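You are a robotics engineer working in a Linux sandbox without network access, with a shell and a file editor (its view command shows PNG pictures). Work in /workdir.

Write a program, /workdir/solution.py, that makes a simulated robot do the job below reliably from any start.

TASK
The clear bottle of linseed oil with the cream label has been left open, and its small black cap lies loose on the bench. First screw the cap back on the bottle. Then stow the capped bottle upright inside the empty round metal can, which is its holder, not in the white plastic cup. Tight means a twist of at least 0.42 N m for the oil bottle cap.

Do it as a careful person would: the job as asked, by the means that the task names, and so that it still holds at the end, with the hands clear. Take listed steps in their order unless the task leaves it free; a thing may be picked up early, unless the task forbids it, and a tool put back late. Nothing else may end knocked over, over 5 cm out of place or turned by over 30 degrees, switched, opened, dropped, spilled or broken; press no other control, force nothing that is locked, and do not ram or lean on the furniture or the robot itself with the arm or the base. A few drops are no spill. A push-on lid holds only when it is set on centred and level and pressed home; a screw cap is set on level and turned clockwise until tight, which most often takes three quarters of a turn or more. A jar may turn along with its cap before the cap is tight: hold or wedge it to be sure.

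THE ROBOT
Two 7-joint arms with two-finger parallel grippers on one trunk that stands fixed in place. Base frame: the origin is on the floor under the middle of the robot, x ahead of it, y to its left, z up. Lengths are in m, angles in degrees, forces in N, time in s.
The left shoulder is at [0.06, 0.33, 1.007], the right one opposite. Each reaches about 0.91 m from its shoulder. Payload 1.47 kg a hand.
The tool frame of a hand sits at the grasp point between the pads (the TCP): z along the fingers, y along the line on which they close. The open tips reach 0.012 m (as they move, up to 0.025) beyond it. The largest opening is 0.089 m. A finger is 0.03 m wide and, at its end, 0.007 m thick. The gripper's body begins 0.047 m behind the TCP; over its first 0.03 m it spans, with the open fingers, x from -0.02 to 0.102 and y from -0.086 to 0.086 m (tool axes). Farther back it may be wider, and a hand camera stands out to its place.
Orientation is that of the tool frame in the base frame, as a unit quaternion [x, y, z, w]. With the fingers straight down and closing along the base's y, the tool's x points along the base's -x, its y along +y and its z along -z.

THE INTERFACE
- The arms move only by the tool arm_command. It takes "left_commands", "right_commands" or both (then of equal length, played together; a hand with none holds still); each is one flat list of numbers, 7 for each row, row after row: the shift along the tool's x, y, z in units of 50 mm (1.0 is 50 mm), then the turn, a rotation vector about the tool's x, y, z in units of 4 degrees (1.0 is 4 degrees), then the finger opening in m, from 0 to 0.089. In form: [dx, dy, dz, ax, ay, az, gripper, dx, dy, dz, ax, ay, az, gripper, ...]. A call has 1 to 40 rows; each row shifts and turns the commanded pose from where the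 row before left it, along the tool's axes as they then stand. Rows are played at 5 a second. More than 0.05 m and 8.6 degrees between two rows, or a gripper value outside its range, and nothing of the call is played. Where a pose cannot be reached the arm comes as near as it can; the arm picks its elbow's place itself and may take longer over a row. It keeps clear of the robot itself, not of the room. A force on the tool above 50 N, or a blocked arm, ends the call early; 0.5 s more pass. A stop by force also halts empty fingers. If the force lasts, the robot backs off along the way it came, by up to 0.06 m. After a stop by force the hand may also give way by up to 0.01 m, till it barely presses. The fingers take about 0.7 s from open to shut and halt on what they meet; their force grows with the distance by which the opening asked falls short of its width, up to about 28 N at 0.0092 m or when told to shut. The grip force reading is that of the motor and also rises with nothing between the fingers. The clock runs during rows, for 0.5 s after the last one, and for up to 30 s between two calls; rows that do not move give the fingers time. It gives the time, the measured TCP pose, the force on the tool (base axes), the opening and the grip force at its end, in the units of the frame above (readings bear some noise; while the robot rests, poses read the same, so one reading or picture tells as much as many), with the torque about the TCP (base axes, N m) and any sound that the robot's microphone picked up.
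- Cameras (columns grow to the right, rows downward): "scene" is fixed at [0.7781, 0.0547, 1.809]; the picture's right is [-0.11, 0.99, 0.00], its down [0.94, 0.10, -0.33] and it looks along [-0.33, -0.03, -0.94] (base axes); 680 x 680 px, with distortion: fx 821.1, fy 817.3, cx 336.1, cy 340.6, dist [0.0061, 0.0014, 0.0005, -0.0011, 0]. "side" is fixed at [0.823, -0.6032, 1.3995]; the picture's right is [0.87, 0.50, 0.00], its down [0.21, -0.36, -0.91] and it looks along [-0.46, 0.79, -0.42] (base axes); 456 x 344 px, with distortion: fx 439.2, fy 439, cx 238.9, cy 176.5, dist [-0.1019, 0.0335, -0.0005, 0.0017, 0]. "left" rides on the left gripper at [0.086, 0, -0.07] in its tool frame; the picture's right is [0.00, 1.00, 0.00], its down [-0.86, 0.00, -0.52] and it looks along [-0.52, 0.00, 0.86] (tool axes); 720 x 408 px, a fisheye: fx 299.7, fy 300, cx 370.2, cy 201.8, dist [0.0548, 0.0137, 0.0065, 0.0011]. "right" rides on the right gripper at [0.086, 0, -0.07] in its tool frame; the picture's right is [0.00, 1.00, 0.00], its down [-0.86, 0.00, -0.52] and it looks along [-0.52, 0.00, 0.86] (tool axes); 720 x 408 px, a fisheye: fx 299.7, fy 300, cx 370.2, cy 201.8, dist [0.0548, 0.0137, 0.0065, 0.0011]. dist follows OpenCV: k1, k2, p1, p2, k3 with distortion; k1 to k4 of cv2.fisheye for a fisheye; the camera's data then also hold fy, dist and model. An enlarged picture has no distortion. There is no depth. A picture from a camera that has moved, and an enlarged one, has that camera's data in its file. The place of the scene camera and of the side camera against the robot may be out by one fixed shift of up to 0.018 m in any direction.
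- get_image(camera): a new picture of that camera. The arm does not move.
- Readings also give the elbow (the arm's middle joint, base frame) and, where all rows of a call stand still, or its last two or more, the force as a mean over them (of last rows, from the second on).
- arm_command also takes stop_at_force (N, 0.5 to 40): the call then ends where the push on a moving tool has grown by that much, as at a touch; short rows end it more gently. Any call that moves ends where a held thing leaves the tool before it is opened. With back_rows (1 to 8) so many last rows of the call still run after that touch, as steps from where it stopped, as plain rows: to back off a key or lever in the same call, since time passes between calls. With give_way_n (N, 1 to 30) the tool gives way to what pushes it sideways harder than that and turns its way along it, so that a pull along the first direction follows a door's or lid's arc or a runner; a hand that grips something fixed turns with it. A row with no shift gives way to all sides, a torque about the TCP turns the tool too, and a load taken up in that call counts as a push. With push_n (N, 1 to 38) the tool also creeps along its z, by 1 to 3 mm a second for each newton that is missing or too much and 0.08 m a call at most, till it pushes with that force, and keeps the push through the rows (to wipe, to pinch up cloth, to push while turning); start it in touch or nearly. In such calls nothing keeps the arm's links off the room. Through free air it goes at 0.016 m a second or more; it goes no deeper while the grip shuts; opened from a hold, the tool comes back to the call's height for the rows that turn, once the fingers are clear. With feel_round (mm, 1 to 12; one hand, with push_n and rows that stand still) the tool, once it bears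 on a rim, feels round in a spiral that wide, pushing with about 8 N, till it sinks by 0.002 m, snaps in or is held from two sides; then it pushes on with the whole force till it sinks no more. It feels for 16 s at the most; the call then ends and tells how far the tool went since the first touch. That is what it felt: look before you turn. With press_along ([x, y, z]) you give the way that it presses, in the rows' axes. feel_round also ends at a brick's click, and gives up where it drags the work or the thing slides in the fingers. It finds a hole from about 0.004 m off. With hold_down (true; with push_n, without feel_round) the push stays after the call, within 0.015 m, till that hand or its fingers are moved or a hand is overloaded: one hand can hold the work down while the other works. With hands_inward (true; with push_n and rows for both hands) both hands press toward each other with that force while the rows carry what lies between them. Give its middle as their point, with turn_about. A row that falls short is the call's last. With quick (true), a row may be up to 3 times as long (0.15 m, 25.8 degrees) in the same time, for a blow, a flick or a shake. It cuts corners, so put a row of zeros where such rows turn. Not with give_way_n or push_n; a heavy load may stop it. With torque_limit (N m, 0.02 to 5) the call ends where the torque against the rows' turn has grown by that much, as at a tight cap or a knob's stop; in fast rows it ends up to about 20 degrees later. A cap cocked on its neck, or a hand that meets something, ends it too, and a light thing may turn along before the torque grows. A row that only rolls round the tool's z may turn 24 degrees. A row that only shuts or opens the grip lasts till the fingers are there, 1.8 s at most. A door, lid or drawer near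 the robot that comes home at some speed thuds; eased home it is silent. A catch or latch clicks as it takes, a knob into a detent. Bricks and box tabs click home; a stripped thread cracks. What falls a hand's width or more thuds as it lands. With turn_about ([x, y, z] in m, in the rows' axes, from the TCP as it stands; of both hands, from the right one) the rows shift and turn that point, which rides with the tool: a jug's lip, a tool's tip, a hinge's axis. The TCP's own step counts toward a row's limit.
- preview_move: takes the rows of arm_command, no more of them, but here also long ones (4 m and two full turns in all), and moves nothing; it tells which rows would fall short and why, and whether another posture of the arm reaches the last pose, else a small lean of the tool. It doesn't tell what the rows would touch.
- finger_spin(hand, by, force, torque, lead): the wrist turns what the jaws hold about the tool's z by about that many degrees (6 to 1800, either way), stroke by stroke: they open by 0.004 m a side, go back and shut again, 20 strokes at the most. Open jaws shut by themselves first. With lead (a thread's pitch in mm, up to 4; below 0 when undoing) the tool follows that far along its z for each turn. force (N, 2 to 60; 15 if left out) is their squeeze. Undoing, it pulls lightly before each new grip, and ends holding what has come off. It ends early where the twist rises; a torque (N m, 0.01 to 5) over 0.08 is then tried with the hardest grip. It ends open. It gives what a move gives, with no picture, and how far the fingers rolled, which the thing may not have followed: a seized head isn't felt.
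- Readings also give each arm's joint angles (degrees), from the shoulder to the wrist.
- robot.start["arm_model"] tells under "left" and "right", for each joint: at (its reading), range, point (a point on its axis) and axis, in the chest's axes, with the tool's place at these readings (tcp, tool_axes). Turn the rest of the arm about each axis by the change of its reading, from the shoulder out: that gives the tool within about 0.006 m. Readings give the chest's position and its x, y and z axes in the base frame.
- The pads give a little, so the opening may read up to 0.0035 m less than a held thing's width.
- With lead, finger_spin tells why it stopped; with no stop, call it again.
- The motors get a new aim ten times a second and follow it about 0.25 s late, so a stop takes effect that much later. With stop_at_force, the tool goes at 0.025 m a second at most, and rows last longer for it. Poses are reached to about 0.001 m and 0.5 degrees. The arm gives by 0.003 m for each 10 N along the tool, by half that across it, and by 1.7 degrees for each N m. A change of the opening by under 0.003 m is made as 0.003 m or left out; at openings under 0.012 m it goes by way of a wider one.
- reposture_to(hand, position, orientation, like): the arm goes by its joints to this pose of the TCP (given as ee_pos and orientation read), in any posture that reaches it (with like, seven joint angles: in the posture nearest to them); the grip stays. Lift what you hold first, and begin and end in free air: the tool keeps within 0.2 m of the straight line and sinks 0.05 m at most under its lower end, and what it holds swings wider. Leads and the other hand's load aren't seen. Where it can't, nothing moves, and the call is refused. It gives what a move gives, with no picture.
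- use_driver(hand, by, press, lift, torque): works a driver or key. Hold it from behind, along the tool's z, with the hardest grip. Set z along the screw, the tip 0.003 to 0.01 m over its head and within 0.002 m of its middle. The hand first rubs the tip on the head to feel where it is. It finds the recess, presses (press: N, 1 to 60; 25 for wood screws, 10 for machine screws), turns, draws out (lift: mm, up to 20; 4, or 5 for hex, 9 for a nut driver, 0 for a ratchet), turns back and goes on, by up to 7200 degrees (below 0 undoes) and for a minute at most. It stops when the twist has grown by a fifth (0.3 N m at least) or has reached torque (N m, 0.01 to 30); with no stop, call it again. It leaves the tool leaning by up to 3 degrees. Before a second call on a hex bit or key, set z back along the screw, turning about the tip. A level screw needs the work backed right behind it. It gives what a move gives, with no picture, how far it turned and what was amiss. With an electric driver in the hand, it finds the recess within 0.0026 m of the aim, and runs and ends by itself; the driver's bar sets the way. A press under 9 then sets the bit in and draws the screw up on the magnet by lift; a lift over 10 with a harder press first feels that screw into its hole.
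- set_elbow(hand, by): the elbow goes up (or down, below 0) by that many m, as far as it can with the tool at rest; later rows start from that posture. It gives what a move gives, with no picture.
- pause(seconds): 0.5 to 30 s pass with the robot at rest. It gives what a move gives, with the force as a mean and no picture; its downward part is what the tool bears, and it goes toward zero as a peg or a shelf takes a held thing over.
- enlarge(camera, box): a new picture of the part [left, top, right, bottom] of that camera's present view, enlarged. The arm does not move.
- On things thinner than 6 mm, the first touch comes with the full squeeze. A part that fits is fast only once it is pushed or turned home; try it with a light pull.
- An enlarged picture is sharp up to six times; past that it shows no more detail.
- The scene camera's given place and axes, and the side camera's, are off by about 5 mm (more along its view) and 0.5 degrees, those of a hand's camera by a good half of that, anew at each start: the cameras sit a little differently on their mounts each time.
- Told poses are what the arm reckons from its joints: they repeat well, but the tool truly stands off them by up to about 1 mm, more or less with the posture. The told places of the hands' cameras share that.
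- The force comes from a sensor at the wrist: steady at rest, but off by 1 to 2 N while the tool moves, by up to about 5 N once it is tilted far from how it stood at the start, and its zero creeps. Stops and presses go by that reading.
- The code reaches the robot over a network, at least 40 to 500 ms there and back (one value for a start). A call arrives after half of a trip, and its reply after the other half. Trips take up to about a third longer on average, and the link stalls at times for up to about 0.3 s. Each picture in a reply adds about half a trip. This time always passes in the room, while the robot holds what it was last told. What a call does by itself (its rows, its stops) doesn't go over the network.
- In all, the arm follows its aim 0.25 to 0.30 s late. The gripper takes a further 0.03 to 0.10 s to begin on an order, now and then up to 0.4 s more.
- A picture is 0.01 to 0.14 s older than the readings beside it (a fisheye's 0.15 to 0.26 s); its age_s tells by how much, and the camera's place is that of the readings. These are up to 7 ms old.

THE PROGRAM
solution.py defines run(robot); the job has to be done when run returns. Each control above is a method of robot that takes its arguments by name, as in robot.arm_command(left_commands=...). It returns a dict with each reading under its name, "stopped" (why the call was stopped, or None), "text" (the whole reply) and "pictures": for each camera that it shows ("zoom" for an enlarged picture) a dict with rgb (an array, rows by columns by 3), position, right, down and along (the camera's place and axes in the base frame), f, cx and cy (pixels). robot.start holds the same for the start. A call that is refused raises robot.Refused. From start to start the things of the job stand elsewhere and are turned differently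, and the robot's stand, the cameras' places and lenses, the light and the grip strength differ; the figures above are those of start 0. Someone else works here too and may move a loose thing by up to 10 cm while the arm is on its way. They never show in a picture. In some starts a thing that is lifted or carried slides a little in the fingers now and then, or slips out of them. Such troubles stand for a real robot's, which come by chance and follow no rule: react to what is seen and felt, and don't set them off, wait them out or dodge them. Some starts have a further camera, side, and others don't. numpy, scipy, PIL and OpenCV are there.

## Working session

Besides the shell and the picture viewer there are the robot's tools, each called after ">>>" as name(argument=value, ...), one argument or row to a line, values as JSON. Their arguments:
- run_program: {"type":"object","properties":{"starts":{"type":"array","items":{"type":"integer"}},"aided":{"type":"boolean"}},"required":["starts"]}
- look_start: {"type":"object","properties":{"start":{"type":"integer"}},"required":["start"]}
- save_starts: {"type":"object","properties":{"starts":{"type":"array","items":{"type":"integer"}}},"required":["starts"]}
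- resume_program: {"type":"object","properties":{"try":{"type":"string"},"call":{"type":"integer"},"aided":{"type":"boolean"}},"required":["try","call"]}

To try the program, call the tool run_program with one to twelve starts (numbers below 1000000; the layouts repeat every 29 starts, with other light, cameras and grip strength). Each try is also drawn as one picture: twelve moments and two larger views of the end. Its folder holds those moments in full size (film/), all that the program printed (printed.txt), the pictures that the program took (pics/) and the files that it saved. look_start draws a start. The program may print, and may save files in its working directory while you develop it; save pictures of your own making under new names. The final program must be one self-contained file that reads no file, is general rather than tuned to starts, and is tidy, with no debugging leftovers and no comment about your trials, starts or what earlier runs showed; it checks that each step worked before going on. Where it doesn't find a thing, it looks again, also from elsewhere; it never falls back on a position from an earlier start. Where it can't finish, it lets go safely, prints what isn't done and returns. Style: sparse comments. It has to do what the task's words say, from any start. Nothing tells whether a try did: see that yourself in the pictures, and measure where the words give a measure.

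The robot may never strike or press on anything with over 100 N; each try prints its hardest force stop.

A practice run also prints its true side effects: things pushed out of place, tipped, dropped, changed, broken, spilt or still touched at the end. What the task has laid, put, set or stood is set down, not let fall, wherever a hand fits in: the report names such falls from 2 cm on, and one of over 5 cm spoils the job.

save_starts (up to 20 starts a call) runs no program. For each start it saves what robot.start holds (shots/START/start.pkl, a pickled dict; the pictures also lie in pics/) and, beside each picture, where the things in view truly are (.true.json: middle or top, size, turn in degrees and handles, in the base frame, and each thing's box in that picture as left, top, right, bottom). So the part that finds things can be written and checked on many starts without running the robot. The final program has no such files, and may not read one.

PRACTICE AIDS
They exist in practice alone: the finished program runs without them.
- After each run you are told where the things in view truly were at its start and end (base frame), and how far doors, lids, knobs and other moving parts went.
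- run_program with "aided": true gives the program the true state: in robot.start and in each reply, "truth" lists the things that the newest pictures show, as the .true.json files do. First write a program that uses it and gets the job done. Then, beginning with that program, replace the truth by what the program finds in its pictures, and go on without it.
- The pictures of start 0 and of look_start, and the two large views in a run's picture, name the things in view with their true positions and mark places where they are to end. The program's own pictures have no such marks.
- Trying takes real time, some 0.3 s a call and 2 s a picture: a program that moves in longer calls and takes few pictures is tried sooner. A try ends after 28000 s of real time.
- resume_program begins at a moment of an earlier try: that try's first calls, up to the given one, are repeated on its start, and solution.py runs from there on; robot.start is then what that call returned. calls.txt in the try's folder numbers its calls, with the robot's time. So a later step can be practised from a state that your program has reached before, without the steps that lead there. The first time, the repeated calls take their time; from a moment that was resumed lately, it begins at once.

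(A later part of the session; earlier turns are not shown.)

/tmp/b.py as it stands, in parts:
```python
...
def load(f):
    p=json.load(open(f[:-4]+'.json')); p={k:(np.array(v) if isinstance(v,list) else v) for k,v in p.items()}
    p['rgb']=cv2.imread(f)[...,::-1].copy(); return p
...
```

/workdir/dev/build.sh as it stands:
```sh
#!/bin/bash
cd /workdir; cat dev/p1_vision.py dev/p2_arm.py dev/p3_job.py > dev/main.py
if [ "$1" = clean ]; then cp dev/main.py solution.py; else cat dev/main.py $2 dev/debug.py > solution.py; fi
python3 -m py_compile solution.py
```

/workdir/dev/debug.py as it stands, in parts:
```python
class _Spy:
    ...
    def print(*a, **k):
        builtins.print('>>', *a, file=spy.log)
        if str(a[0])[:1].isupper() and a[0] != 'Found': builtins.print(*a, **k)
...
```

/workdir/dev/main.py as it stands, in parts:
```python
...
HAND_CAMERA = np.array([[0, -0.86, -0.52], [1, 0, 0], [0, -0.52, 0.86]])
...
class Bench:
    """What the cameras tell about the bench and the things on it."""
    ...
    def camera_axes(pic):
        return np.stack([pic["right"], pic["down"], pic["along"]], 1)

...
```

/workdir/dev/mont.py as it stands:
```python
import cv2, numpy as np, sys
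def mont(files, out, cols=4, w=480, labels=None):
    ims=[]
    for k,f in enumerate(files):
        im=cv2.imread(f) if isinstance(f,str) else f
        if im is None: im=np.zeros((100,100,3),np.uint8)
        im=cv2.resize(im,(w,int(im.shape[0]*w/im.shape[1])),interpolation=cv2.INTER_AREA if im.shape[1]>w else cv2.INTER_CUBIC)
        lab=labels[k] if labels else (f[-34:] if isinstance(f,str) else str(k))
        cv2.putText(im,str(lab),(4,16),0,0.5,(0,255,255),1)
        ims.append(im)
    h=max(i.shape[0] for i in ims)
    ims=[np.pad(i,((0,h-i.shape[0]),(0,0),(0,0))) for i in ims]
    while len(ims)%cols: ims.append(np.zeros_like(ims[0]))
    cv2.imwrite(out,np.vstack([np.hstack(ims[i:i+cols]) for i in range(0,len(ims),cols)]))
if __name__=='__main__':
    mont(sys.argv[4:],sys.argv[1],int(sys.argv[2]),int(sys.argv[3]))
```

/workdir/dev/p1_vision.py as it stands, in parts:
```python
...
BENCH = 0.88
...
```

View /workdir/runs/039_start305/film.png

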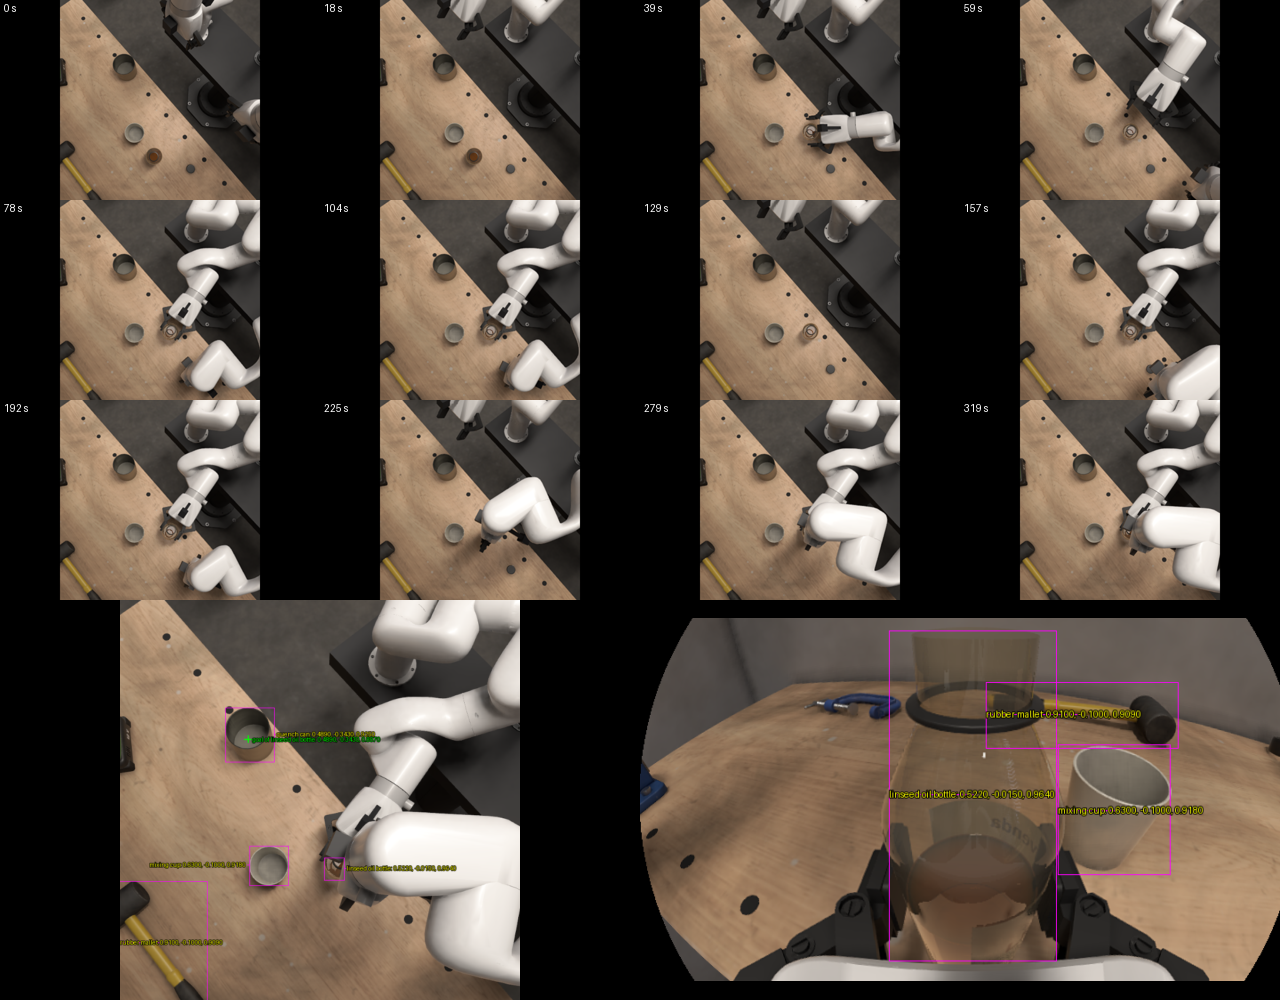

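```bash
cd /workdir; cut -c1-170 runs/039_start305/calls.txt | sed -n 55,190p; ls runs/039_start305/pics | grep -v json | tr '\n' ' '
```

```text
55 75.2 s arm_command
56 76.4 s arm_command
57 77.7 s arm_command
58 79.8 s arm_command
59 81.7 s arm_command
60 82.7 s pause
61 82.8 s get_image
62 83.9 s pause
63 85.2 s arm_command
64 87.6 s arm_command
65 96.2 s arm_command
66 104.5 s arm_command
67 105.7 s arm_command
68 108.2 s arm_command
69 110.0 s arm_command
70 114.2 s arm_command
71 116.8 s reposture_to
72 117.8 s pause
73 118.9 s pause
74 120.0 s arm_command
75 121.4 s arm_command
76 122.8 s arm_command
77 124.7 s arm_command
78 127.1 s arm_command
79 128.5 s arm_command
80 128.5 s get_image
81 129.1 s enlarge
82 129.4 s enlarge
83 132.9 s arm_command
84 133.9 s pause
85 134.0 s get_image
86 134.1 s enlarge
87 140.4 s arm_command
88 141.5 s pause
89 141.6 s get_image
90 141.7 s enlarge
91 143.9 s arm_command
92 146.2 s arm_command
93 146.2 s get_image
94 146.4 s enlarge
95 148.1 s arm_command
96 148.1 s get_image
97 148.3 s enlarge
98 150.0 s arm_command
99 150.0 s get_image
100 152.3 s arm_command
101 153.6 s arm_command
102 155.3 s arm_command
103 156.6 s arm_command
104 156.6 s get_image
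105 156.7 s enlarge
106 158.8 s arm_command
107 159.9 s pause
108 160.0 s get_image
109 162.5 s arm_command
110 163.7 s arm_command
111 164.9 s arm_command
112 167.1 s arm_command
113 168.9 s arm_command
114 170.0 s pause
115 170.0 s get_image
116 171.2 s pause
117 172.4 s arm_command
118 174.8 s arm_command
119 183.4 s arm_command
120 191.7 s arm_command
121 193.2 s arm_command
122 195.6 s arm_command
123 197.6 s arm_command
124 202.0 s arm_command
125 203.0 s pause
126 204.1 s arm_command
127 205.5 s arm_command
128 206.9 s arm_command
129 208.8 s arm_command
130 211.2 s arm_command
131 212.4 s arm_command
132 212.5 s get_image
133 213.2 s enlarge
134 213.6 s enlarge
135 217.8 s arm_command
136 218.9 s pause
137 218.9 s get_image
138 219.1 s enlarge
139 225.4 s arm_command
140 226.5 s pause
141 226.6 s get_image
142 226.7 s enlarge
143 228.8 s arm_command
144 231.2 s arm_command
145 231.2 s get_image
146 231.4 s enlarge
147 233.1 s arm_command
148 233.2 s get_image
149 233.3 s enlarge
150 235.1 s arm_command
151 235.1 s get_image
152 237.4 s arm_command
153 238.7 s arm_command
154 240.4 s arm_command
155 241.6 s arm_command
156 241.7 s get_image
157 241.8 s enlarge
158 244.1 s arm_command
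159 245.2 s pause
160 245.2 s get_image
161 247.7 s arm_command
162 248.9 s arm_command
163 250.1 s arm_command
164 252.2 s arm_command
165 254.0 s arm_command
166 255.1 s pause
167 256.3 s arm_command
168 257.4 s pause
169 257.5 s get_image
170 258.6 s pause
171 259.4 s arm_command
172 260.5 s pause
173 261.3 s arm_command
174 262.4 s pause
175 263.2 s arm_command
176 264.3 s pause
177 265.3 s arm_command
178 266.4 s pause
179 267.2 s arm_command
180 268.3 s pause
181 269.1 s arm_command
182 270.2 s pause
183 271.0 s arm_command
184 272.1 s pause
185 272.9 s arm_command
186 274.0 s pause
187 274.8 s arm_command
188 275.9 s pause
189 276.7 s arm_command
190 277.8 s pause
000_left.png 000_right.png 000_scene.png 000_side.png 009_scene.png 010_zoom.png 011_zoom.png 013_left.png 014_zoom.png 017_left.png 018_zoom.png 020_left.png 021_scene.png 022_zoom.png 037_left.png 038_zoom.png 042_left.png 043_zoom.png 047_right.png 048_zoom.png 050_right.png 051_zoom.png 053_right.png 059_left.png 060_zoom.png 064_left.png 073_left.png 097_scene.png 098_zoom.png 099_zoom.png 102_left.png 103_zoom.png 107_left.png 108_zoom.png 111_right.png 112_zoom.png 115_right.png 116_zoom.png 118_right.png 124_left.png 125_zoom.png 128_left.png 136_left.png 156_scene.png 157_zoom.png 158_zoom.png 161_left.png 162_zoom.png 166_left.png 167_zoom.png 170_right.png 171_zoom.png 173_right.png 174_zoom.png 176_right.png 182_left.png 183_zoom.png 186_left.png 196_left.png 
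```

```bash
cd /workdir; cat dev/picof.py; rm -f /tmp/m.png; P=runs/039_start305/pics; python3 dev/mont.py /tmp/m.png 2 720 $P/064_left.png $P/073_left.png $P/136_left.png $P/196_left.png; cat $P/073_left.json
```

```text
import sys,re,glob,os
def pics(d,pat):
    files=sorted((f for f in glob.glob(d+'/pics/*.png') if not os.path.basename(f).startswith('000_')),key=lambda f:int(os.path.basename(f).split('_')[0]))
    looks=[l for l in open(d+'/log.txt') if re.match(r'\d+ (look|enlarge|truth)',l)]
    assert len(files)==len(looks),(d,len(files),len(looks))
    return [f for f,l in zip(files,looks) if re.search(pat,l)]
if __name__=='__main__':
    for d in sys.argv[2:]: print(*pics(d,sys.argv[1]))
{"position": [0.489, 0.0645, 1.184], "right": [0.9185, 0.3953, -0.0034], "down": [0.341, -0.788, 0.5127], "along": [0.1999, -0.4721, -0.8586], "f": 299.7, "cx": 370.2, "cy": 201.8, "fy": 300.0, "dist": [0.0548, 0.0137, 0.0065, 0.0011], "model": "fisheye", "age_s": 0.226}
```

View /tmp/m.png

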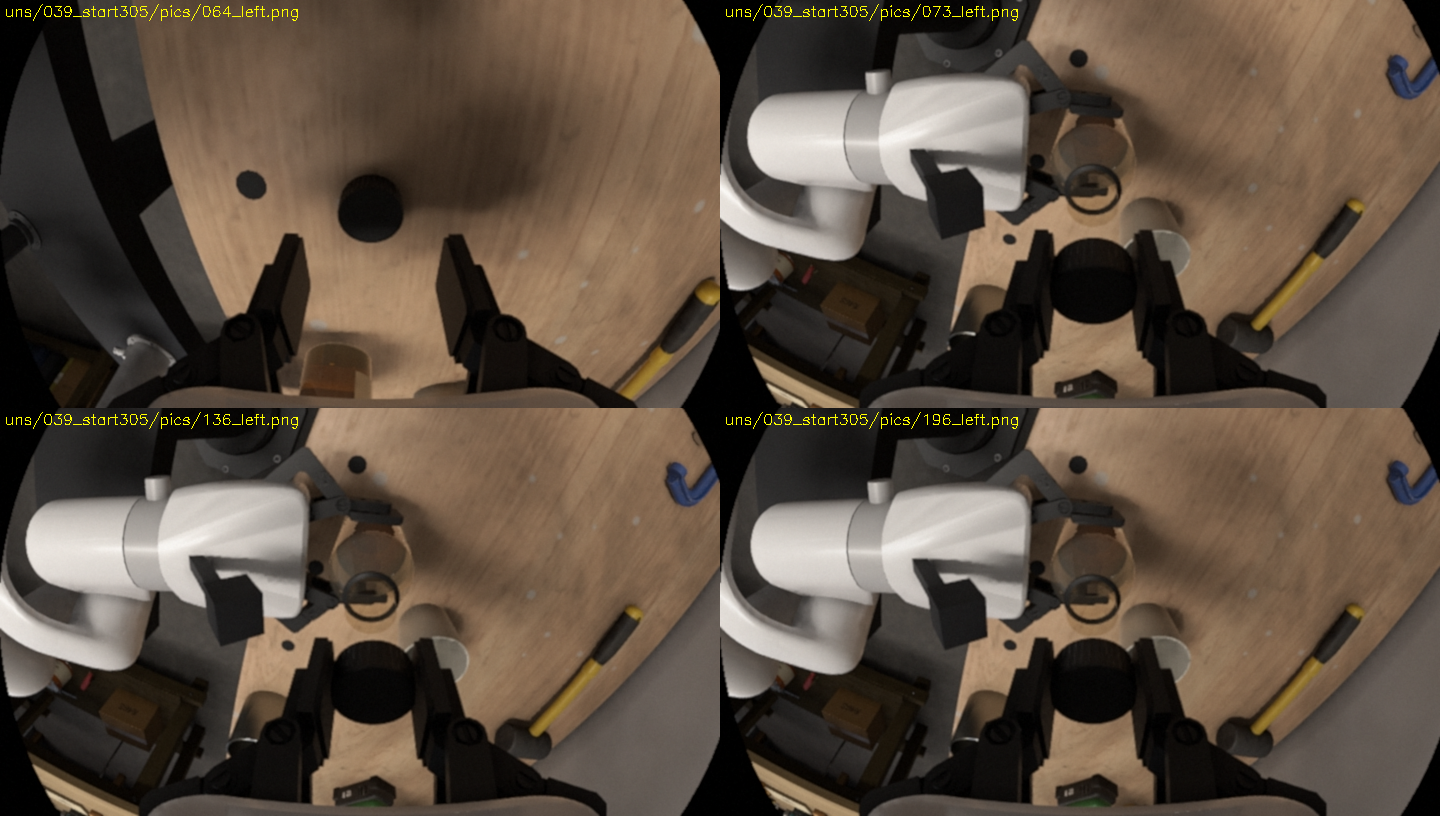

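```bash
cd /workdir; cat > dev/xlog.py <<'E'


_hcd = held_cap_depth
def held_cap_depth(pic, tcp):
    r = _hcd(pic, tcp); print("cap depth", round(r, 4), "edge", round(tcp[2] - BENCH - r, 4)); return r
def _wrap(cls, name, show):
    f = getattr(cls, name)
    def g(self, *a, **k):
        r = f(self, *a, **k); print(name, show(self, r)); return r
    g.__name__ = name
    setattr(cls, name, g)
_wrap(Job, "calibrate_left_camera", lambda s, r: ((s.bench.mount["left"] * 1000).round(1), s.place["bottle"]))
_wrap(Job, "survey", lambda s, r: ({n: xy.round(3).tolist() for n, xy in s.place.items()}, s.bench.edge, s.lying))
_wrap(Job, "work_place", lambda s, r: r)
_wrap(Job, "screw_stroke", lambda s, r: round(r, 2))
_wrap(Job, "tighten", lambda s, r: round(s.turned))
E
dev/build.sh dbg dev/xlog.py
```

```text
(no output)
```

>>> run_program(
  starts=[305],
  aided=true,
)

```text
start 305: the program ran to its end; ended at 258 s after 193 calls; force stops 0; side effects: none; picture: runs/040_start305/film.png
truly, at the start (base frame, m): linseed oil bottle middle [0.627, 0.017, 0.964], turned 44.0 degrees; quench can middle [0.489, -0.343, 0.925], turned 7.0 degrees; oil bottle cap middle [0.55, 0.15, 0.888], turned 180.0 degrees; mixing cup middle [0.63, -0.1, 0.918], turned 180.0 degrees
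truly, at the end (base frame, m): linseed oil bottle middle [0.491, -0.345, 0.968], turned -57.0 degrees; quench can middle [0.489, -0.343, 0.925], turned 7.0 degrees; oil bottle cap middle [0.491, -0.345, 1.048], turned -139.0 degrees; vice jaw middle [0.433, 0.57, 0.95], slid to -0.0 (shut 0.0, open 0.08); vice screw bar middle [0.358, 0.57, 0.926], turned to 0.0 degrees (shut 0.0, open 200.0); cordless drill middle [0.722, -0.546, 0.991], turned -120.0 degrees; mixing cup middle [0.63, -0.1, 0.918], turned 180.0 degrees
truly, parts that move: vice jaw slides from 0 (shut) to 80 (open) mm: -0 at the start, -0 to -0 on the way, -0 at the end; vice screw bar turns from 0 (shut) to 200 (open) degrees: 0 at the start, 0 to 0 on the way, 0 at the end; left side bench drawer slides from 0 (shut) to 385 (open) mm: 0 at the start, 0 to 0 on the way, 0 at the end
Setback: stopped in row 4 (right hand): the held thing left the tool; the commanded pose is now the measured one
Setback: stopped in row 5 (right hand): the held thing left the tool; the commanded pose is now the measured one
Setback: stopped in row 5 (right hand): the held thing left the tool; the commanded pose is now the measured one
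Done: the cap is tight and the bottle stands in the can.
```

```bash
cd /workdir; grep -E '^>>' runs/040_start305/log.txt | cut -c1-200; grep -E 'seat_cap|pick_cap' runs/040_start305/log.txt | cut -c1-220; python3 dev/picof.py seat_cap runs/040_start305;  for p in 073 136 196; do cat runs/039_start305/pics/${p}_left.json; echo; done
```

```text
>> survey ({'can': [0.483, -0.344], 'cup': [0.627, -0.101], 'bottle': [0.625, 0.017], 'cap': [0.548, 0.153]}, np.float64(0.4240000000000001), {})
>> work_place (np.float64(0.24250000000000008), array([ 0.524, -0.015]), np.float64(15.0))
>> work_place (np.float64(0.2024999999999999), array([0.524, 0.075]), np.float64(15.0))
>> work_place (np.float64(0.24250000000000008), array([ 0.524, -0.015]), np.float64(15.0))
>> calibrate_left_camera (array([-1.7,  1. , -0.1]), array([ 0.52245636, -0.013704  ]))
>> cap depth 0.0266 edge 0.2066
>> cap depth 0.026 edge 0.1673
>> cap depth 0.0262 edge 0.1577
>> screw_stroke 0.66
>> tighten 264
>> Setback: stopped in row 4 (right hand): the held thing left the tool; the commanded pose is now the measured one
>> survey ({'can': [0.483, -0.344], 'cup': [0.627, -0.101], 'bottle': [0.544, -0.228]}, np.float64(0.4240000000000001), {})
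>> Setback: stopped in row 5 (right hand): the held thing left the tool; the commanded pose is now the measured one
>> survey ({'can': [0.483, -0.344], 'cup': [0.627, -0.101], 'bottle': [0.545, -0.232]}, np.float64(0.4240000000000001), {})
>> Setback: stopped in row 5 (right hand): the held thing left the tool; the commanded pose is now the measured one
>> survey ({'can': [0.483, -0.344], 'cup': [0.627, -0.101], 'bottle': [0.545, -0.229]}, np.float64(0.4240000000000001), {})
>> Done: the cap is tight and the bottle stands in the can.
49 travel<pick_cap  t70.6 l [0.5493,0.1533,1.1142] F[0.2,0.8,0.4] w0.0555 g0.1 q[75,21,-71,80,20,92,96] 
50 look<pick_cap left
51 enlarge<find<logged<update<check<pick_cap left
52 move<pick_cap  t72.9 l [0.5523,0.1492,0.9491] F[0.2,0.0,-0.1] w0.0555 g0.1 q[78,25,-68,105,25,67,93] 
53 rest<pick_cap  
54 look<pick_cap left
55 move<pick_cap  t76.5 l [0.5507,0.151,0.9059] F[0.1,-0.1,-0.1] w0.0555 g0.0 q[76,27,-64,109,28,61,90] 
56 set_grip<clasp<pick_cap  t77.7 l [0.5507,0.151,0.906] F[0.1,0.1,-0.1] w0.0397 g0.1 q[76,27,-64,109,28,61,90] 
57 set_grip<clasp<pick_cap  t78.9 l [0.5507,0.151,0.906] F[0.3,0.0,0.2] w0.0335 g27.7 q[76,27,-64,109,28,61,90]  #cap[0.551,0.15,0.888]^0
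58 move<seat_cap  t81.0 l [0.5508,0.1504,1.1136] F[0.3,-0.1,-0.7] w0.0335 g27.7 q[74,21,-69,80,20,93,97]  #cap[0.551,0.149,1.095]^0
59 move<seat_cap  t82.8 l [0.5233,-0.0133,1.1134] F[0.5,0.1,0.1] w0.0335 g28.1 q[72,36,-64,60,32,101,133]  #cap[0.524,-0.014,1.095]^0
60 rest<seat_cap   #cap[0.523,-0.015,1.095]^0
61 look<seat_cap left
62 enlarge<find<logged<update<check<seat_cap left
63 move<seat_cap  t85.4 l [0.5234,-0.0139,1.0868] F[0.1,0.0,-0.2] w0.0335 g28.1 q[77,36,-67,67,33,96,132]  #cap[0.524,-0.015,1.069]^0
64 lower<seat_cap  t89.0 l [0.5241,-0.0141,1.0733] F[0.0,0.0,0.1] w0.0332 g28.5 q[78,36,-67,70,33,94,132] stopped in row 15 (left hand): the force on the tool changed by as much as was asked; the commanded pose now lies 
65 look<seat_cap left
66 seat_cap  t99.2 l [0.5227,-0.012,1.0639] F[0.0,-0.6,0.5] w0.0332 g27.4 q[80,34,-66,73,32,92,131] the left tool went since the first touch: [-0.0016,0.0022,-0.0094] | stopped in row 10 (left hand): it sank and bears ag
67 look<seat_cap left
runs/040_start305/pics/072_left.png runs/040_start305/pics/073_zoom.png runs/040_start305/pics/077_left.png runs/040_start305/pics/081_left.png
{"position": [0.489, 0.0645, 1.184], "right": [0.9185, 0.3953, -0.0034], "down": [0.341, -0.788, 0.5127], "along": [0.1999, -0.4721, -0.8586], "f": 299.7, "cx": 370.2, "cy": 201.8, "fy": 300.0, "dist": [0.0548, 0.0137, 0.0065, 0.0011], "model": "fisheye", "age_s": 0.226}
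{"position": [0.4887, 0.0648, 1.1838], "right": [0.9174, 0.3981, 0.0001], "down": [0.3403, -0.7842, 0.5189], "along": [0.2067, -0.476, -0.8548], "f": 299.7, "cx": 370.2, "cy": 201.8, "fy": 300.0, "dist": [0.0548, 0.0137, 0.0065, 0.0011], "model": "fisheye", "age_s": 0.213}
{"position": [0.4875, 0.0668, 1.1834], "right": [0.9199, 0.392, -0.0014], "down": [0.3343, -0.7826, 0.5251], "along": [0.2048, -0.4835, -0.851], "f": 299.7, "cx": 370.2, "cy": 201.8, "fy": 300.0, "dist": [0.0548, 0.0137, 0.0065, 0.0011], "model": "fisheye", "age_s": 0.217}
```

```bash
cd /workdir; cat > /tmp/t.py <<'E'
import sys, json, numpy as np
from PIL import Image
sys.path.insert(0,'/workdir/dev')
from main import *
for f in ['runs/040_start305/pics/072_left','runs/039_start305/pics/073_left','runs/039_start305/pics/136_left','runs/039_start305/pics/196_left']:
    p=json.load(open(f+'.json')); p['rgb']=np.array(Image.open(f+'.png').convert('RGB')).astype(np.float32)
    A=Bench.camera_axes(p); R=A@np.linalg.inv(HAND_CAMERA)
    tcp=np.array(p['position'])-R@[0.086,0,-0.07]
    p['position']=np.array(p['position'])+A@[-0.0017,0.001,-0.0001]
    print(f,tcp.round(4),held_cap_depth(p,tcp))
E
python3 /tmp/t.py; python3 - <<'E'
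from PIL import Image
fs=['runs/040_start305/pics/072_left','runs/039_start305/pics/073_left','runs/039_start305/pics/136_left','runs/039_start305/pics/196_left']
o=Image.new('RGB',(4*400,400))
for i,f in enumerate(fs):
    o.paste(Image.open('/workdir/'+f+'.png').convert('RGB').crop((300,200,450,350)).point(lambda v:int(255*(v/255)**0.5)).resize((400,400),Image.BICUBIC),(i*400,0))
o.save('/tmp/m2.png')
E
```

```text
runs/040_start305/pics/072_left [ 0.523  -0.0137  1.1138] 0.02700000000000009
runs/039_start305/pics/073_left [ 0.5224 -0.0138  1.1139] 0.01900000000000014
runs/039_start305/pics/136_left [ 0.5228 -0.0138  1.1143] 0.022800000000000115
runs/039_start305/pics/196_left [ 0.5212 -0.0125  1.1145] 0.023000000000000114
```

View /tmp/m2.png

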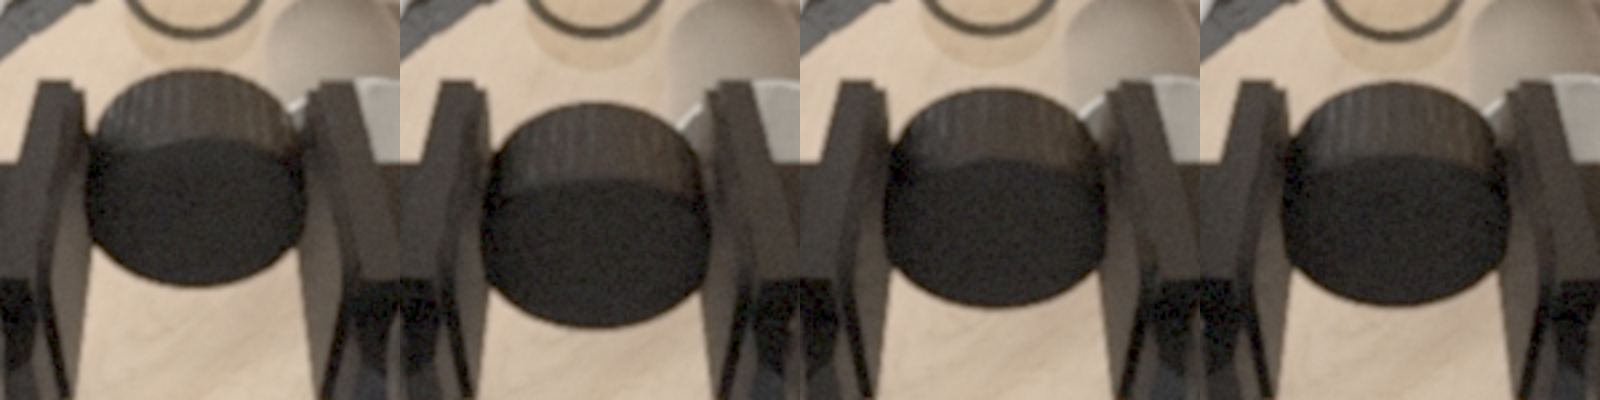

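```bash
cd /workdir; cat > solution.py <<'E'
def run(robot):
    print({k: v for k, v in robot.start.items() if k not in ('pictures', 'arm_model', 'text', 'truth')})
    print(robot.start.get('text'))
    print(robot.preview_move(left_commands=[0, 0, -0.4, 0, 0, 0, 0])['text'])
    for i in range(2):
        print(robot.arm_command(left_commands=[0, 0, -0.2, 0, 0, 0, 0] * 2)['text'])
E
```

```text
(no output)
```

>>> resume_program(
  try="039_start305",
  call=165,
)

```text
start 305: the program ran to its end; ended at 256 s after 3 calls; force stops 0; side effects: oil bottle is still touched; oil bottle/cap is still touched; picture: runs/041_start305/film.png
truly, at the start (base frame, m): linseed oil bottle middle [0.627, 0.017, 0.964], turned 44.0 degrees; quench can middle [0.489, -0.343, 0.925], turned 7.0 degrees; oil bottle cap middle [0.55, 0.15, 0.888], turned 180.0 degrees; mixing cup middle [0.63, -0.1, 0.918], turned 180.0 degrees
truly, at the end (base frame, m): linseed oil bottle middle [0.522, -0.015, 0.964], turned 34.0 degrees; quench can middle [0.489, -0.343, 0.925], turned 7.0 degrees; oil bottle cap middle [0.523, -0.008, 1.106], turned -119.0 degrees; mixing cup middle [0.63, -0.1, 0.918], turned 180.0 degrees; rubber mallet middle [0.91, -0.1, 0.909], turned -90.0 degrees
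truly, parts that move: vice jaw slides from 0 (shut) to 80 (open) mm: -0 at the start, -0 to -0 on the way, -0 at the end; vice screw bar turns from 0 (shut) to 200 (open) degrees: 0 at the start, 0 to 0 on the way, 0 at the end; left side bench drawer slides from 0 (shut) to 385 (open) mm: 0 at the start, 0 to 0 on the way, 0 at the end
rientation: [0.753, 0.098, 0.645, -0.086]
right_ft_force: [-0.6, 0.4, -0.5]
right_moment: [-0.01, -0.05, 0.05]
right_gripper_width: 0.0583
right_grasp_force: 28.0
right_joint angles: [-64.7, -66.5, 103.7, 148.1, 13.0, -45.7, 60.9]
right_elbow: [-0.0111, -0.0611, 1.112]
left joints allow a turn about the tool's z of: [350.0, 0.0]
chest position: [-0.0, 0.0001, 1.0069]
chest axes: [[1.0, 0.0, -0.0001], [0.0, 1.0, 0.0], [0.0001, 0.0, 1.0]]
left hand would fall short: row 1 (row 1: joint 1 at its end (1 is at the shoulder); short by 0.017 m and 0.0 degrees; another posture of the arm reaches the last pose)
t: 254.9
left_ee_pos: [0.5235, -0.0086, 1.1156]
left_orientation: [0.555, 0.832, 0.002, 0.002]
left_ft_force: [0.5, 0.7, -0.7]
left_moment: [-0.1, 0.07, -0.01]
left_gripper_width: 0.0332
left_grasp_force: 27.9
left_joint angles: [175.3, -45.8, -94.5, 59.4, -48.9, 107.7, 172.2]
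left_elbow: [0.276, 0.2951, 1.2081]
left hand out of reach, approached as far as the arm can: row 1 (row 1: joint 1 at its end (1 is at the shoulder); short by 0.007 m and 0.0 degrees)
right_ee_pos: [0.5179, -0.0158, 0.9583]
right_orientation: [0.753, 0.098, 0.645, -0.086]
right_ft_force: [-0.1, 0.1, -0.6]
right_moment: [-0.01, -0.08, 0.03]
right_gripper_width: 0.0583
right_grasp_force: 27.5
right_joint angles: [-64.7, -66.5, 103.7, 148.1, 13.0, -45.8, 60.9]
right_elbow: [-0.0111, -0.0609, 1.113]
left joints allow a turn about the tool's z of: [350.0, 0.0]
chest position: [-0.0, 0.0001, 1.0069]
chest axes: [[1.0, 0.0, 0.0], [0.0, 1.0, 0.0], [0.0, 0.0, 1.0]]
t: 255.7
left_ee_pos: [0.5225, -0.008, 1.1189]
left_orientation: [0.555, 0.832, 0.001, 0.004]
left_ft_force: [0.0, 0.4, -0.4]
left_moment: [-0.07, -0.01, -0.02]
left_gripper_width: 0.0332
left_grasp_force: 27.2
left_joint angles: [175.2, -45.5, -94.4, 59.2, -48.8, 107.9, 172.1]
left_elbow: [0.275, 0.2949, 1.2091]
left hand out of reach, approached as far as the arm can: row 1 (row 1: joint 1 at its end (1 is at the shoulder); short by 0.007 m and 0.0 degrees)
right_ee_pos: [0.5179, -0.0158, 0.9583]
right_orientation: [0.753, 0.098, 0.645, -0.086]
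right_ft_force: [-0.3, -0.2, -0.6]
right_moment: [-0.04, -0.05, 0.06]
right_gripper_width: 0.0583
right_grasp_force: 27.5
right_joint angles: [-64.7, -66.5, 103.7, 148.1, 13.0, -45.8, 60.9]
right_elbow: [-0.0111, -0.061, 1.1119]
left joints allow a turn about the tool's z of: [350.0, 0.0]
chest position: [-0.0, 0.0001, 1.0069]
chest axes: [[1.0, 0.0, 0.0], [0.0, 1.0, 0.0], [0.0, 0.0, 1.0]]
```

```bash
cd /workdir; python3 - <<'E'
import glob,re,numpy as np,pickle
st=pickle.load(open('shots/0/start.pkl','rb'))
print(st['arm_model']['left']['range'], st['arm_model']['right']['range'])
for f in sorted(glob.glob('runs/03[2-8]*/log.txt')+glob.glob('runs/040*/log.txt')):
    out=[];park=None;cal=[]
    for l in open(f):
        m=re.match(r'\d+ (\S+)  t\S+ l .* q(\[.*?\])',l)
        if not m: continue
        if 'park' in m[1]: park=m[2]
        if 'calibrate' in m[1]: cal.append(m[2])
        if m[1].startswith('lower<seat_cap'): out.append((park,cal[-2],m[2]))
    for o in out: print(f[5:-8],*o)
E
```

```text
[[-175.0, 175.0], [-116.0, 118.0], [-175.0, 175.0], [-3.0, 181.0], [-175.0, 175.0], [-95.0, 178.0], [-175.0, 175.0]] [[-175.0, 175.0], [-116.0, 118.0], [-175.0, 175.0], [-3.0, 181.0], [-175.0, 175.0], [-95.0, 178.0], [-175.0, 175.0]]
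035_start236 [-10,-53,5,138,10,50,-8] [29,28,0,55,0,98,-40] [46,32,-30,59,15,93,143]
035_start31 [0,-53,0,138,0,50,0] [27,8,3,83,0,89,-40] [38,7,-8,91,1,82,149]
035_start35 [-15,-54,8,138,15,51,-12] [21,15,14,74,-3,91,-38] [38,13,-8,83,2,84,149]
035_start48 [14,-54,-8,138,-15,51,12] [55,28,-46,62,20,97,-51] [72,40,-76,70,39,97,128]
035_start64 [-10,-54,6,138,10,50,-8] [30,15,2,74,0,91,-40] [48,13,-19,84,4,84,147]
035_start69 [14,-54,-8,138,-15,51,12] [67,28,-50,63,22,97,-52] [83,41,-80,72,40,97,127]
036_start119 [22,-55,-12,138,-22,53,17] [166,-29,-112,70,-27,97,-24] [167,-23,-122,80,-19,87,162]
036_start236 [-10,-53,5,138,10,51,-8] [32,28,-5,54,2,98,-41] [49,32,-34,60,17,93,141]
036_start31 [0,-53,0,138,0,50,0] [27,8,3,83,0,89,-40] [38,7,-8,91,1,82,149]
036_start35 [-15,-54,8,138,15,51,-12] [23,16,11,73,-3,92,-38] [40,14,-10,84,2,83,148]
036_start48 [15,-54,-8,138,-15,51,12] [58,29,-50,63,22,97,-52] [73,42,-79,71,41,97,127]
036_start69 [14,-54,-8,138,-14,51,12] [69,29,-54,64,23,97,-52] [84,43,-84,73,43,98,126]
037_start119 [0,-53,0,138,0,50,0] [27,16,5,72,-1,92,-39] [47,14,-19,84,5,83,147]
037_start129 [-21,-54,11,138,21,52,-17] [9,26,30,61,-13,96,-34] [29,23,1,69,0,88,150]
037_start160 [0,-53,0,138,0,50,0] [31,24,9,61,-3,95,-38] [52,22,-22,72,8,87,145]
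037_start207 [0,-53,0,138,0,50,0] [27,28,4,55,-2,97,-39] [48,26,-28,69,12,88,143]
037_start46 [0,-53,0,138,0,50,0] [27,24,5,61,-2,95,-39] [50,21,-27,75,9,85,144]
037_start59 [49,-62,-23,135,-45,66,36] [156,-29,-109,72,-28,97,-23] [162,-19,-127,83,-15,85,160]
038_start117 [0,-53,0,138,0,50,0] [24,14,1,75,0,91,-40] [40,13,-19,84,4,84,147]
038_start119 [22,-55,-12,137,-22,53,17] [166,-29,-113,70,-26,97,-24] [168,-23,-124,80,-19,87,162]
038_start121 [0,-53,0,138,0,50,0] [52,19,-26,70,8,92,-45] [80,28,-66,78,26,90,134]
038_start13 [-6,-53,4,138,7,50,-5] [26,27,5,56,-2,97,-39] [47,27,-26,66,12,90,144]
038_start134 [0,-53,0,138,0,50,0] [27,7,3,84,0,89,-40] [37,7,-8,91,1,82,150]
038_start212 [0,-53,0,138,0,50,0] [28,16,5,73,-1,91,-39] [48,14,-19,82,5,84,147]
038_start237 [14,-54,-8,138,-14,51,11] [75,25,-62,72,22,95,-54] [87,45,-92,79,46,99,122]
038_start240 [1,-53,0,138,-1,50,1] [27,12,2,78,0,90,-40] [40,11,-13,86,2,84,148]
038_start246 [16,-54,-9,138,-17,52,13] [64,30,-45,59,21,98,-51] [81,39,-74,70,37,95,130]
038_start249 [-7,-53,4,138,7,50,-6] [39,26,-15,58,6,96,-44] [61,30,-48,68,22,91,138]
038_start97 [0,-53,0,138,0,50,0] [26,12,3,77,0,90,-40] [43,12,-17,87,4,82,147]
038_start99 [0,-53,0,138,0,50,0] [26,11,3,79,-1,90,-40] [38,10,-10,88,2,82,149]
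040_start305 [-18,-54,10,138,18,52,-14] [52,26,-25,60,11,96,-46] [78,36,-67,70,33,94,132]
```

```bash
cd /workdir; cat runs/03[2-8]*/log.txt runs/040*/log.txt | grep -E '^[0-9]+ untwist' | sed -E 's/^[0-9]+ \S+ +t\S+ ([lr]) (\S+) .* q(\[[^]]*\]).*/\1 \3/' | sort | uniq -c | sort -rn | head -20; grep -E 'park' runs/038_start119/log.txt | head -8 | cut -c1-160; echo; for f in runs/03[7-8]*/log.txt; do grep -E '^[0-9]+ move<hold_bottle' $f | sed -E 's/.* q(\[[^]]*\]).*/\1/' | tr '\n' ' ';  grep -E '^[0-9]+ lower<stow' $f | sed -E 's/.* q(\[[^]]*\]).*/\1/' | tr '\n' ' '; echo; done
```

```text
     31 r [0,-53,0,138,0,50,0]
     30 l [0,-53,0,138,0,50,0]
      1 r [0,-43,0,134,0,44,0]
      1 l [2,-45,-4,135,2,45,-4]
      1 l [2,-45,-3,135,2,45,-4]
      1 l [2,-45,-3,135,2,45,-3]
      1 l [1,-53,0,138,-1,50,1]
      1 l [0,-53,0,138,1,50,0]
      1 l [0,-53,0,138,0,49,0]
      1 l [-1,-53,0,138,1,50,-1]
2 park<clear_hands  t4.7 l [0.4203,0.3308,1.21] F[-0.6,-0.1,-0.3] w0.0888 g0.0 q[-23,-17,17,93,5,104,174]  #cap[0.55,0.2,0.888]^0
3 park<clear_hands  t10.7 l [0.4205,0.3304,1.2105] F[-1.8,0.5,-0.3] w0.0888 g0.1 q[22,-55,-12,137,-22,53,17] 
5 park<clear_hands  t13.4 r [0.4203,-0.3296,1.2091] F[0.2,0.6,-0.4] w0.0888 g0.1 q[69,-28,-45,92,-20,108,-159] 
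6 park<clear_hands  t19.4 r [0.4203,-0.3295,1.2097] F[0.5,-0.4,0.5] w0.0888 g0.0 q[0,-53,0,138,0,50,0] 
81 set_grip<let_go<withdraw<park<tighten  t110.9 l [0.5278,0.0454,1.0614] F[-0.3,0.2,0.3] w0.0512 g0.1 q[157,-54,-81,80,-55,104,-79]  #bottle[0.528,0.047,0.964]
82 move<withdraw<park<tighten  t112.0 l [0.5275,0.0457,1.1147] F[-0.3,0.1,-0.1] w0.0512 g0.1 q[162,-50,-82,68,-53,110,-82] 
83 park<tighten  t114.2 l [0.419,0.3302,1.2094] F[-0.4,0.0,-0.1] w0.0888 g0.1 q[112,-57,-43,88,-48,130,-93] 
84 park<tighten  t119.2 l [0.4192,0.3301,1.2092] F[-1.4,0.1,-0.3] w0.0888 g0.1 q[53,-64,-24,135,-48,68,37]  #bottle[0.529,0.047,0.964]^0

[-62,-71,103,139,14,-34,64] [-61,-75,100,139,8,-34,71] [23,-4,-5,135,35,-18,-30] [-90,-24,97,124,142,14,-121] 
[-70,-76,100,133,4,-36,74] [-70,-89,89,132,-16,-37,102] [-22,3,32,123,80,-29,-65] [-7,-1,-1,151,1,-33,-1] 
[-65,-67,103,148,11,-46,62] [-64,-71,101,148,9,-45,67] [9,-5,14,132,100,-54,-62] [-52,-59,69,161,0,10,64] 
[-75,-64,110,131,20,-38,50] [-73,-68,107,132,15,-38,57] [75,1,-40,125,98,-50,-65] [-50,-53,72,157,-4,-1,63] 
[-69,-70,105,135,14,-37,61] [-68,-73,101,135,7,-36,69] [22,25,-15,100,14,-6,-6] [7,34,-5,99,-8,-17,10] 
[-65,-75,107,121,38,-18,44] [-65,-76,106,121,37,-18,46] [-110,7,142,117,150,-6,-153] [-59,-33,89,129,136,21,-107] 
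[-64,-76,106,122,37,-18,45] [121,34,-92,129,134,22,-106] 
[-62,-72,103,139,14,-35,64] [-90,-24,97,124,142,15,-121] 
[-64,-65,107,141,21,-38,53] [54,7,-14,138,96,-58,-40] 
[-71,-75,100,133,5,-37,72] [75,21,-96,148,-33,-38,41] 
[-49,-84,97,132,12,-1,77] [-39,-42,76,154,0,-15,47] 
[-61,-70,104,140,16,-35,60] [-85,-19,94,124,144,10,-127] 
[-62,-69,104,140,17,-36,59] [52,8,-11,138,97,-60,-40] 
[-65,-64,112,133,33,-34,41] [104,45,-89,131,134,-6,-78] 
[-66,-61,107,148,18,-47,53] [42,4,-8,140,90,-56,-41] 
[-72,-69,106,132,16,-37,58] [1,34,7,99,11,-17,-13] 
[-66,-63,113,132,34,-34,39] [143,-7,-112,144,56,-45,-35] 
[-60,-71,104,136,19,-30,59] [-56,-52,89,148,66,-4,0] 
```

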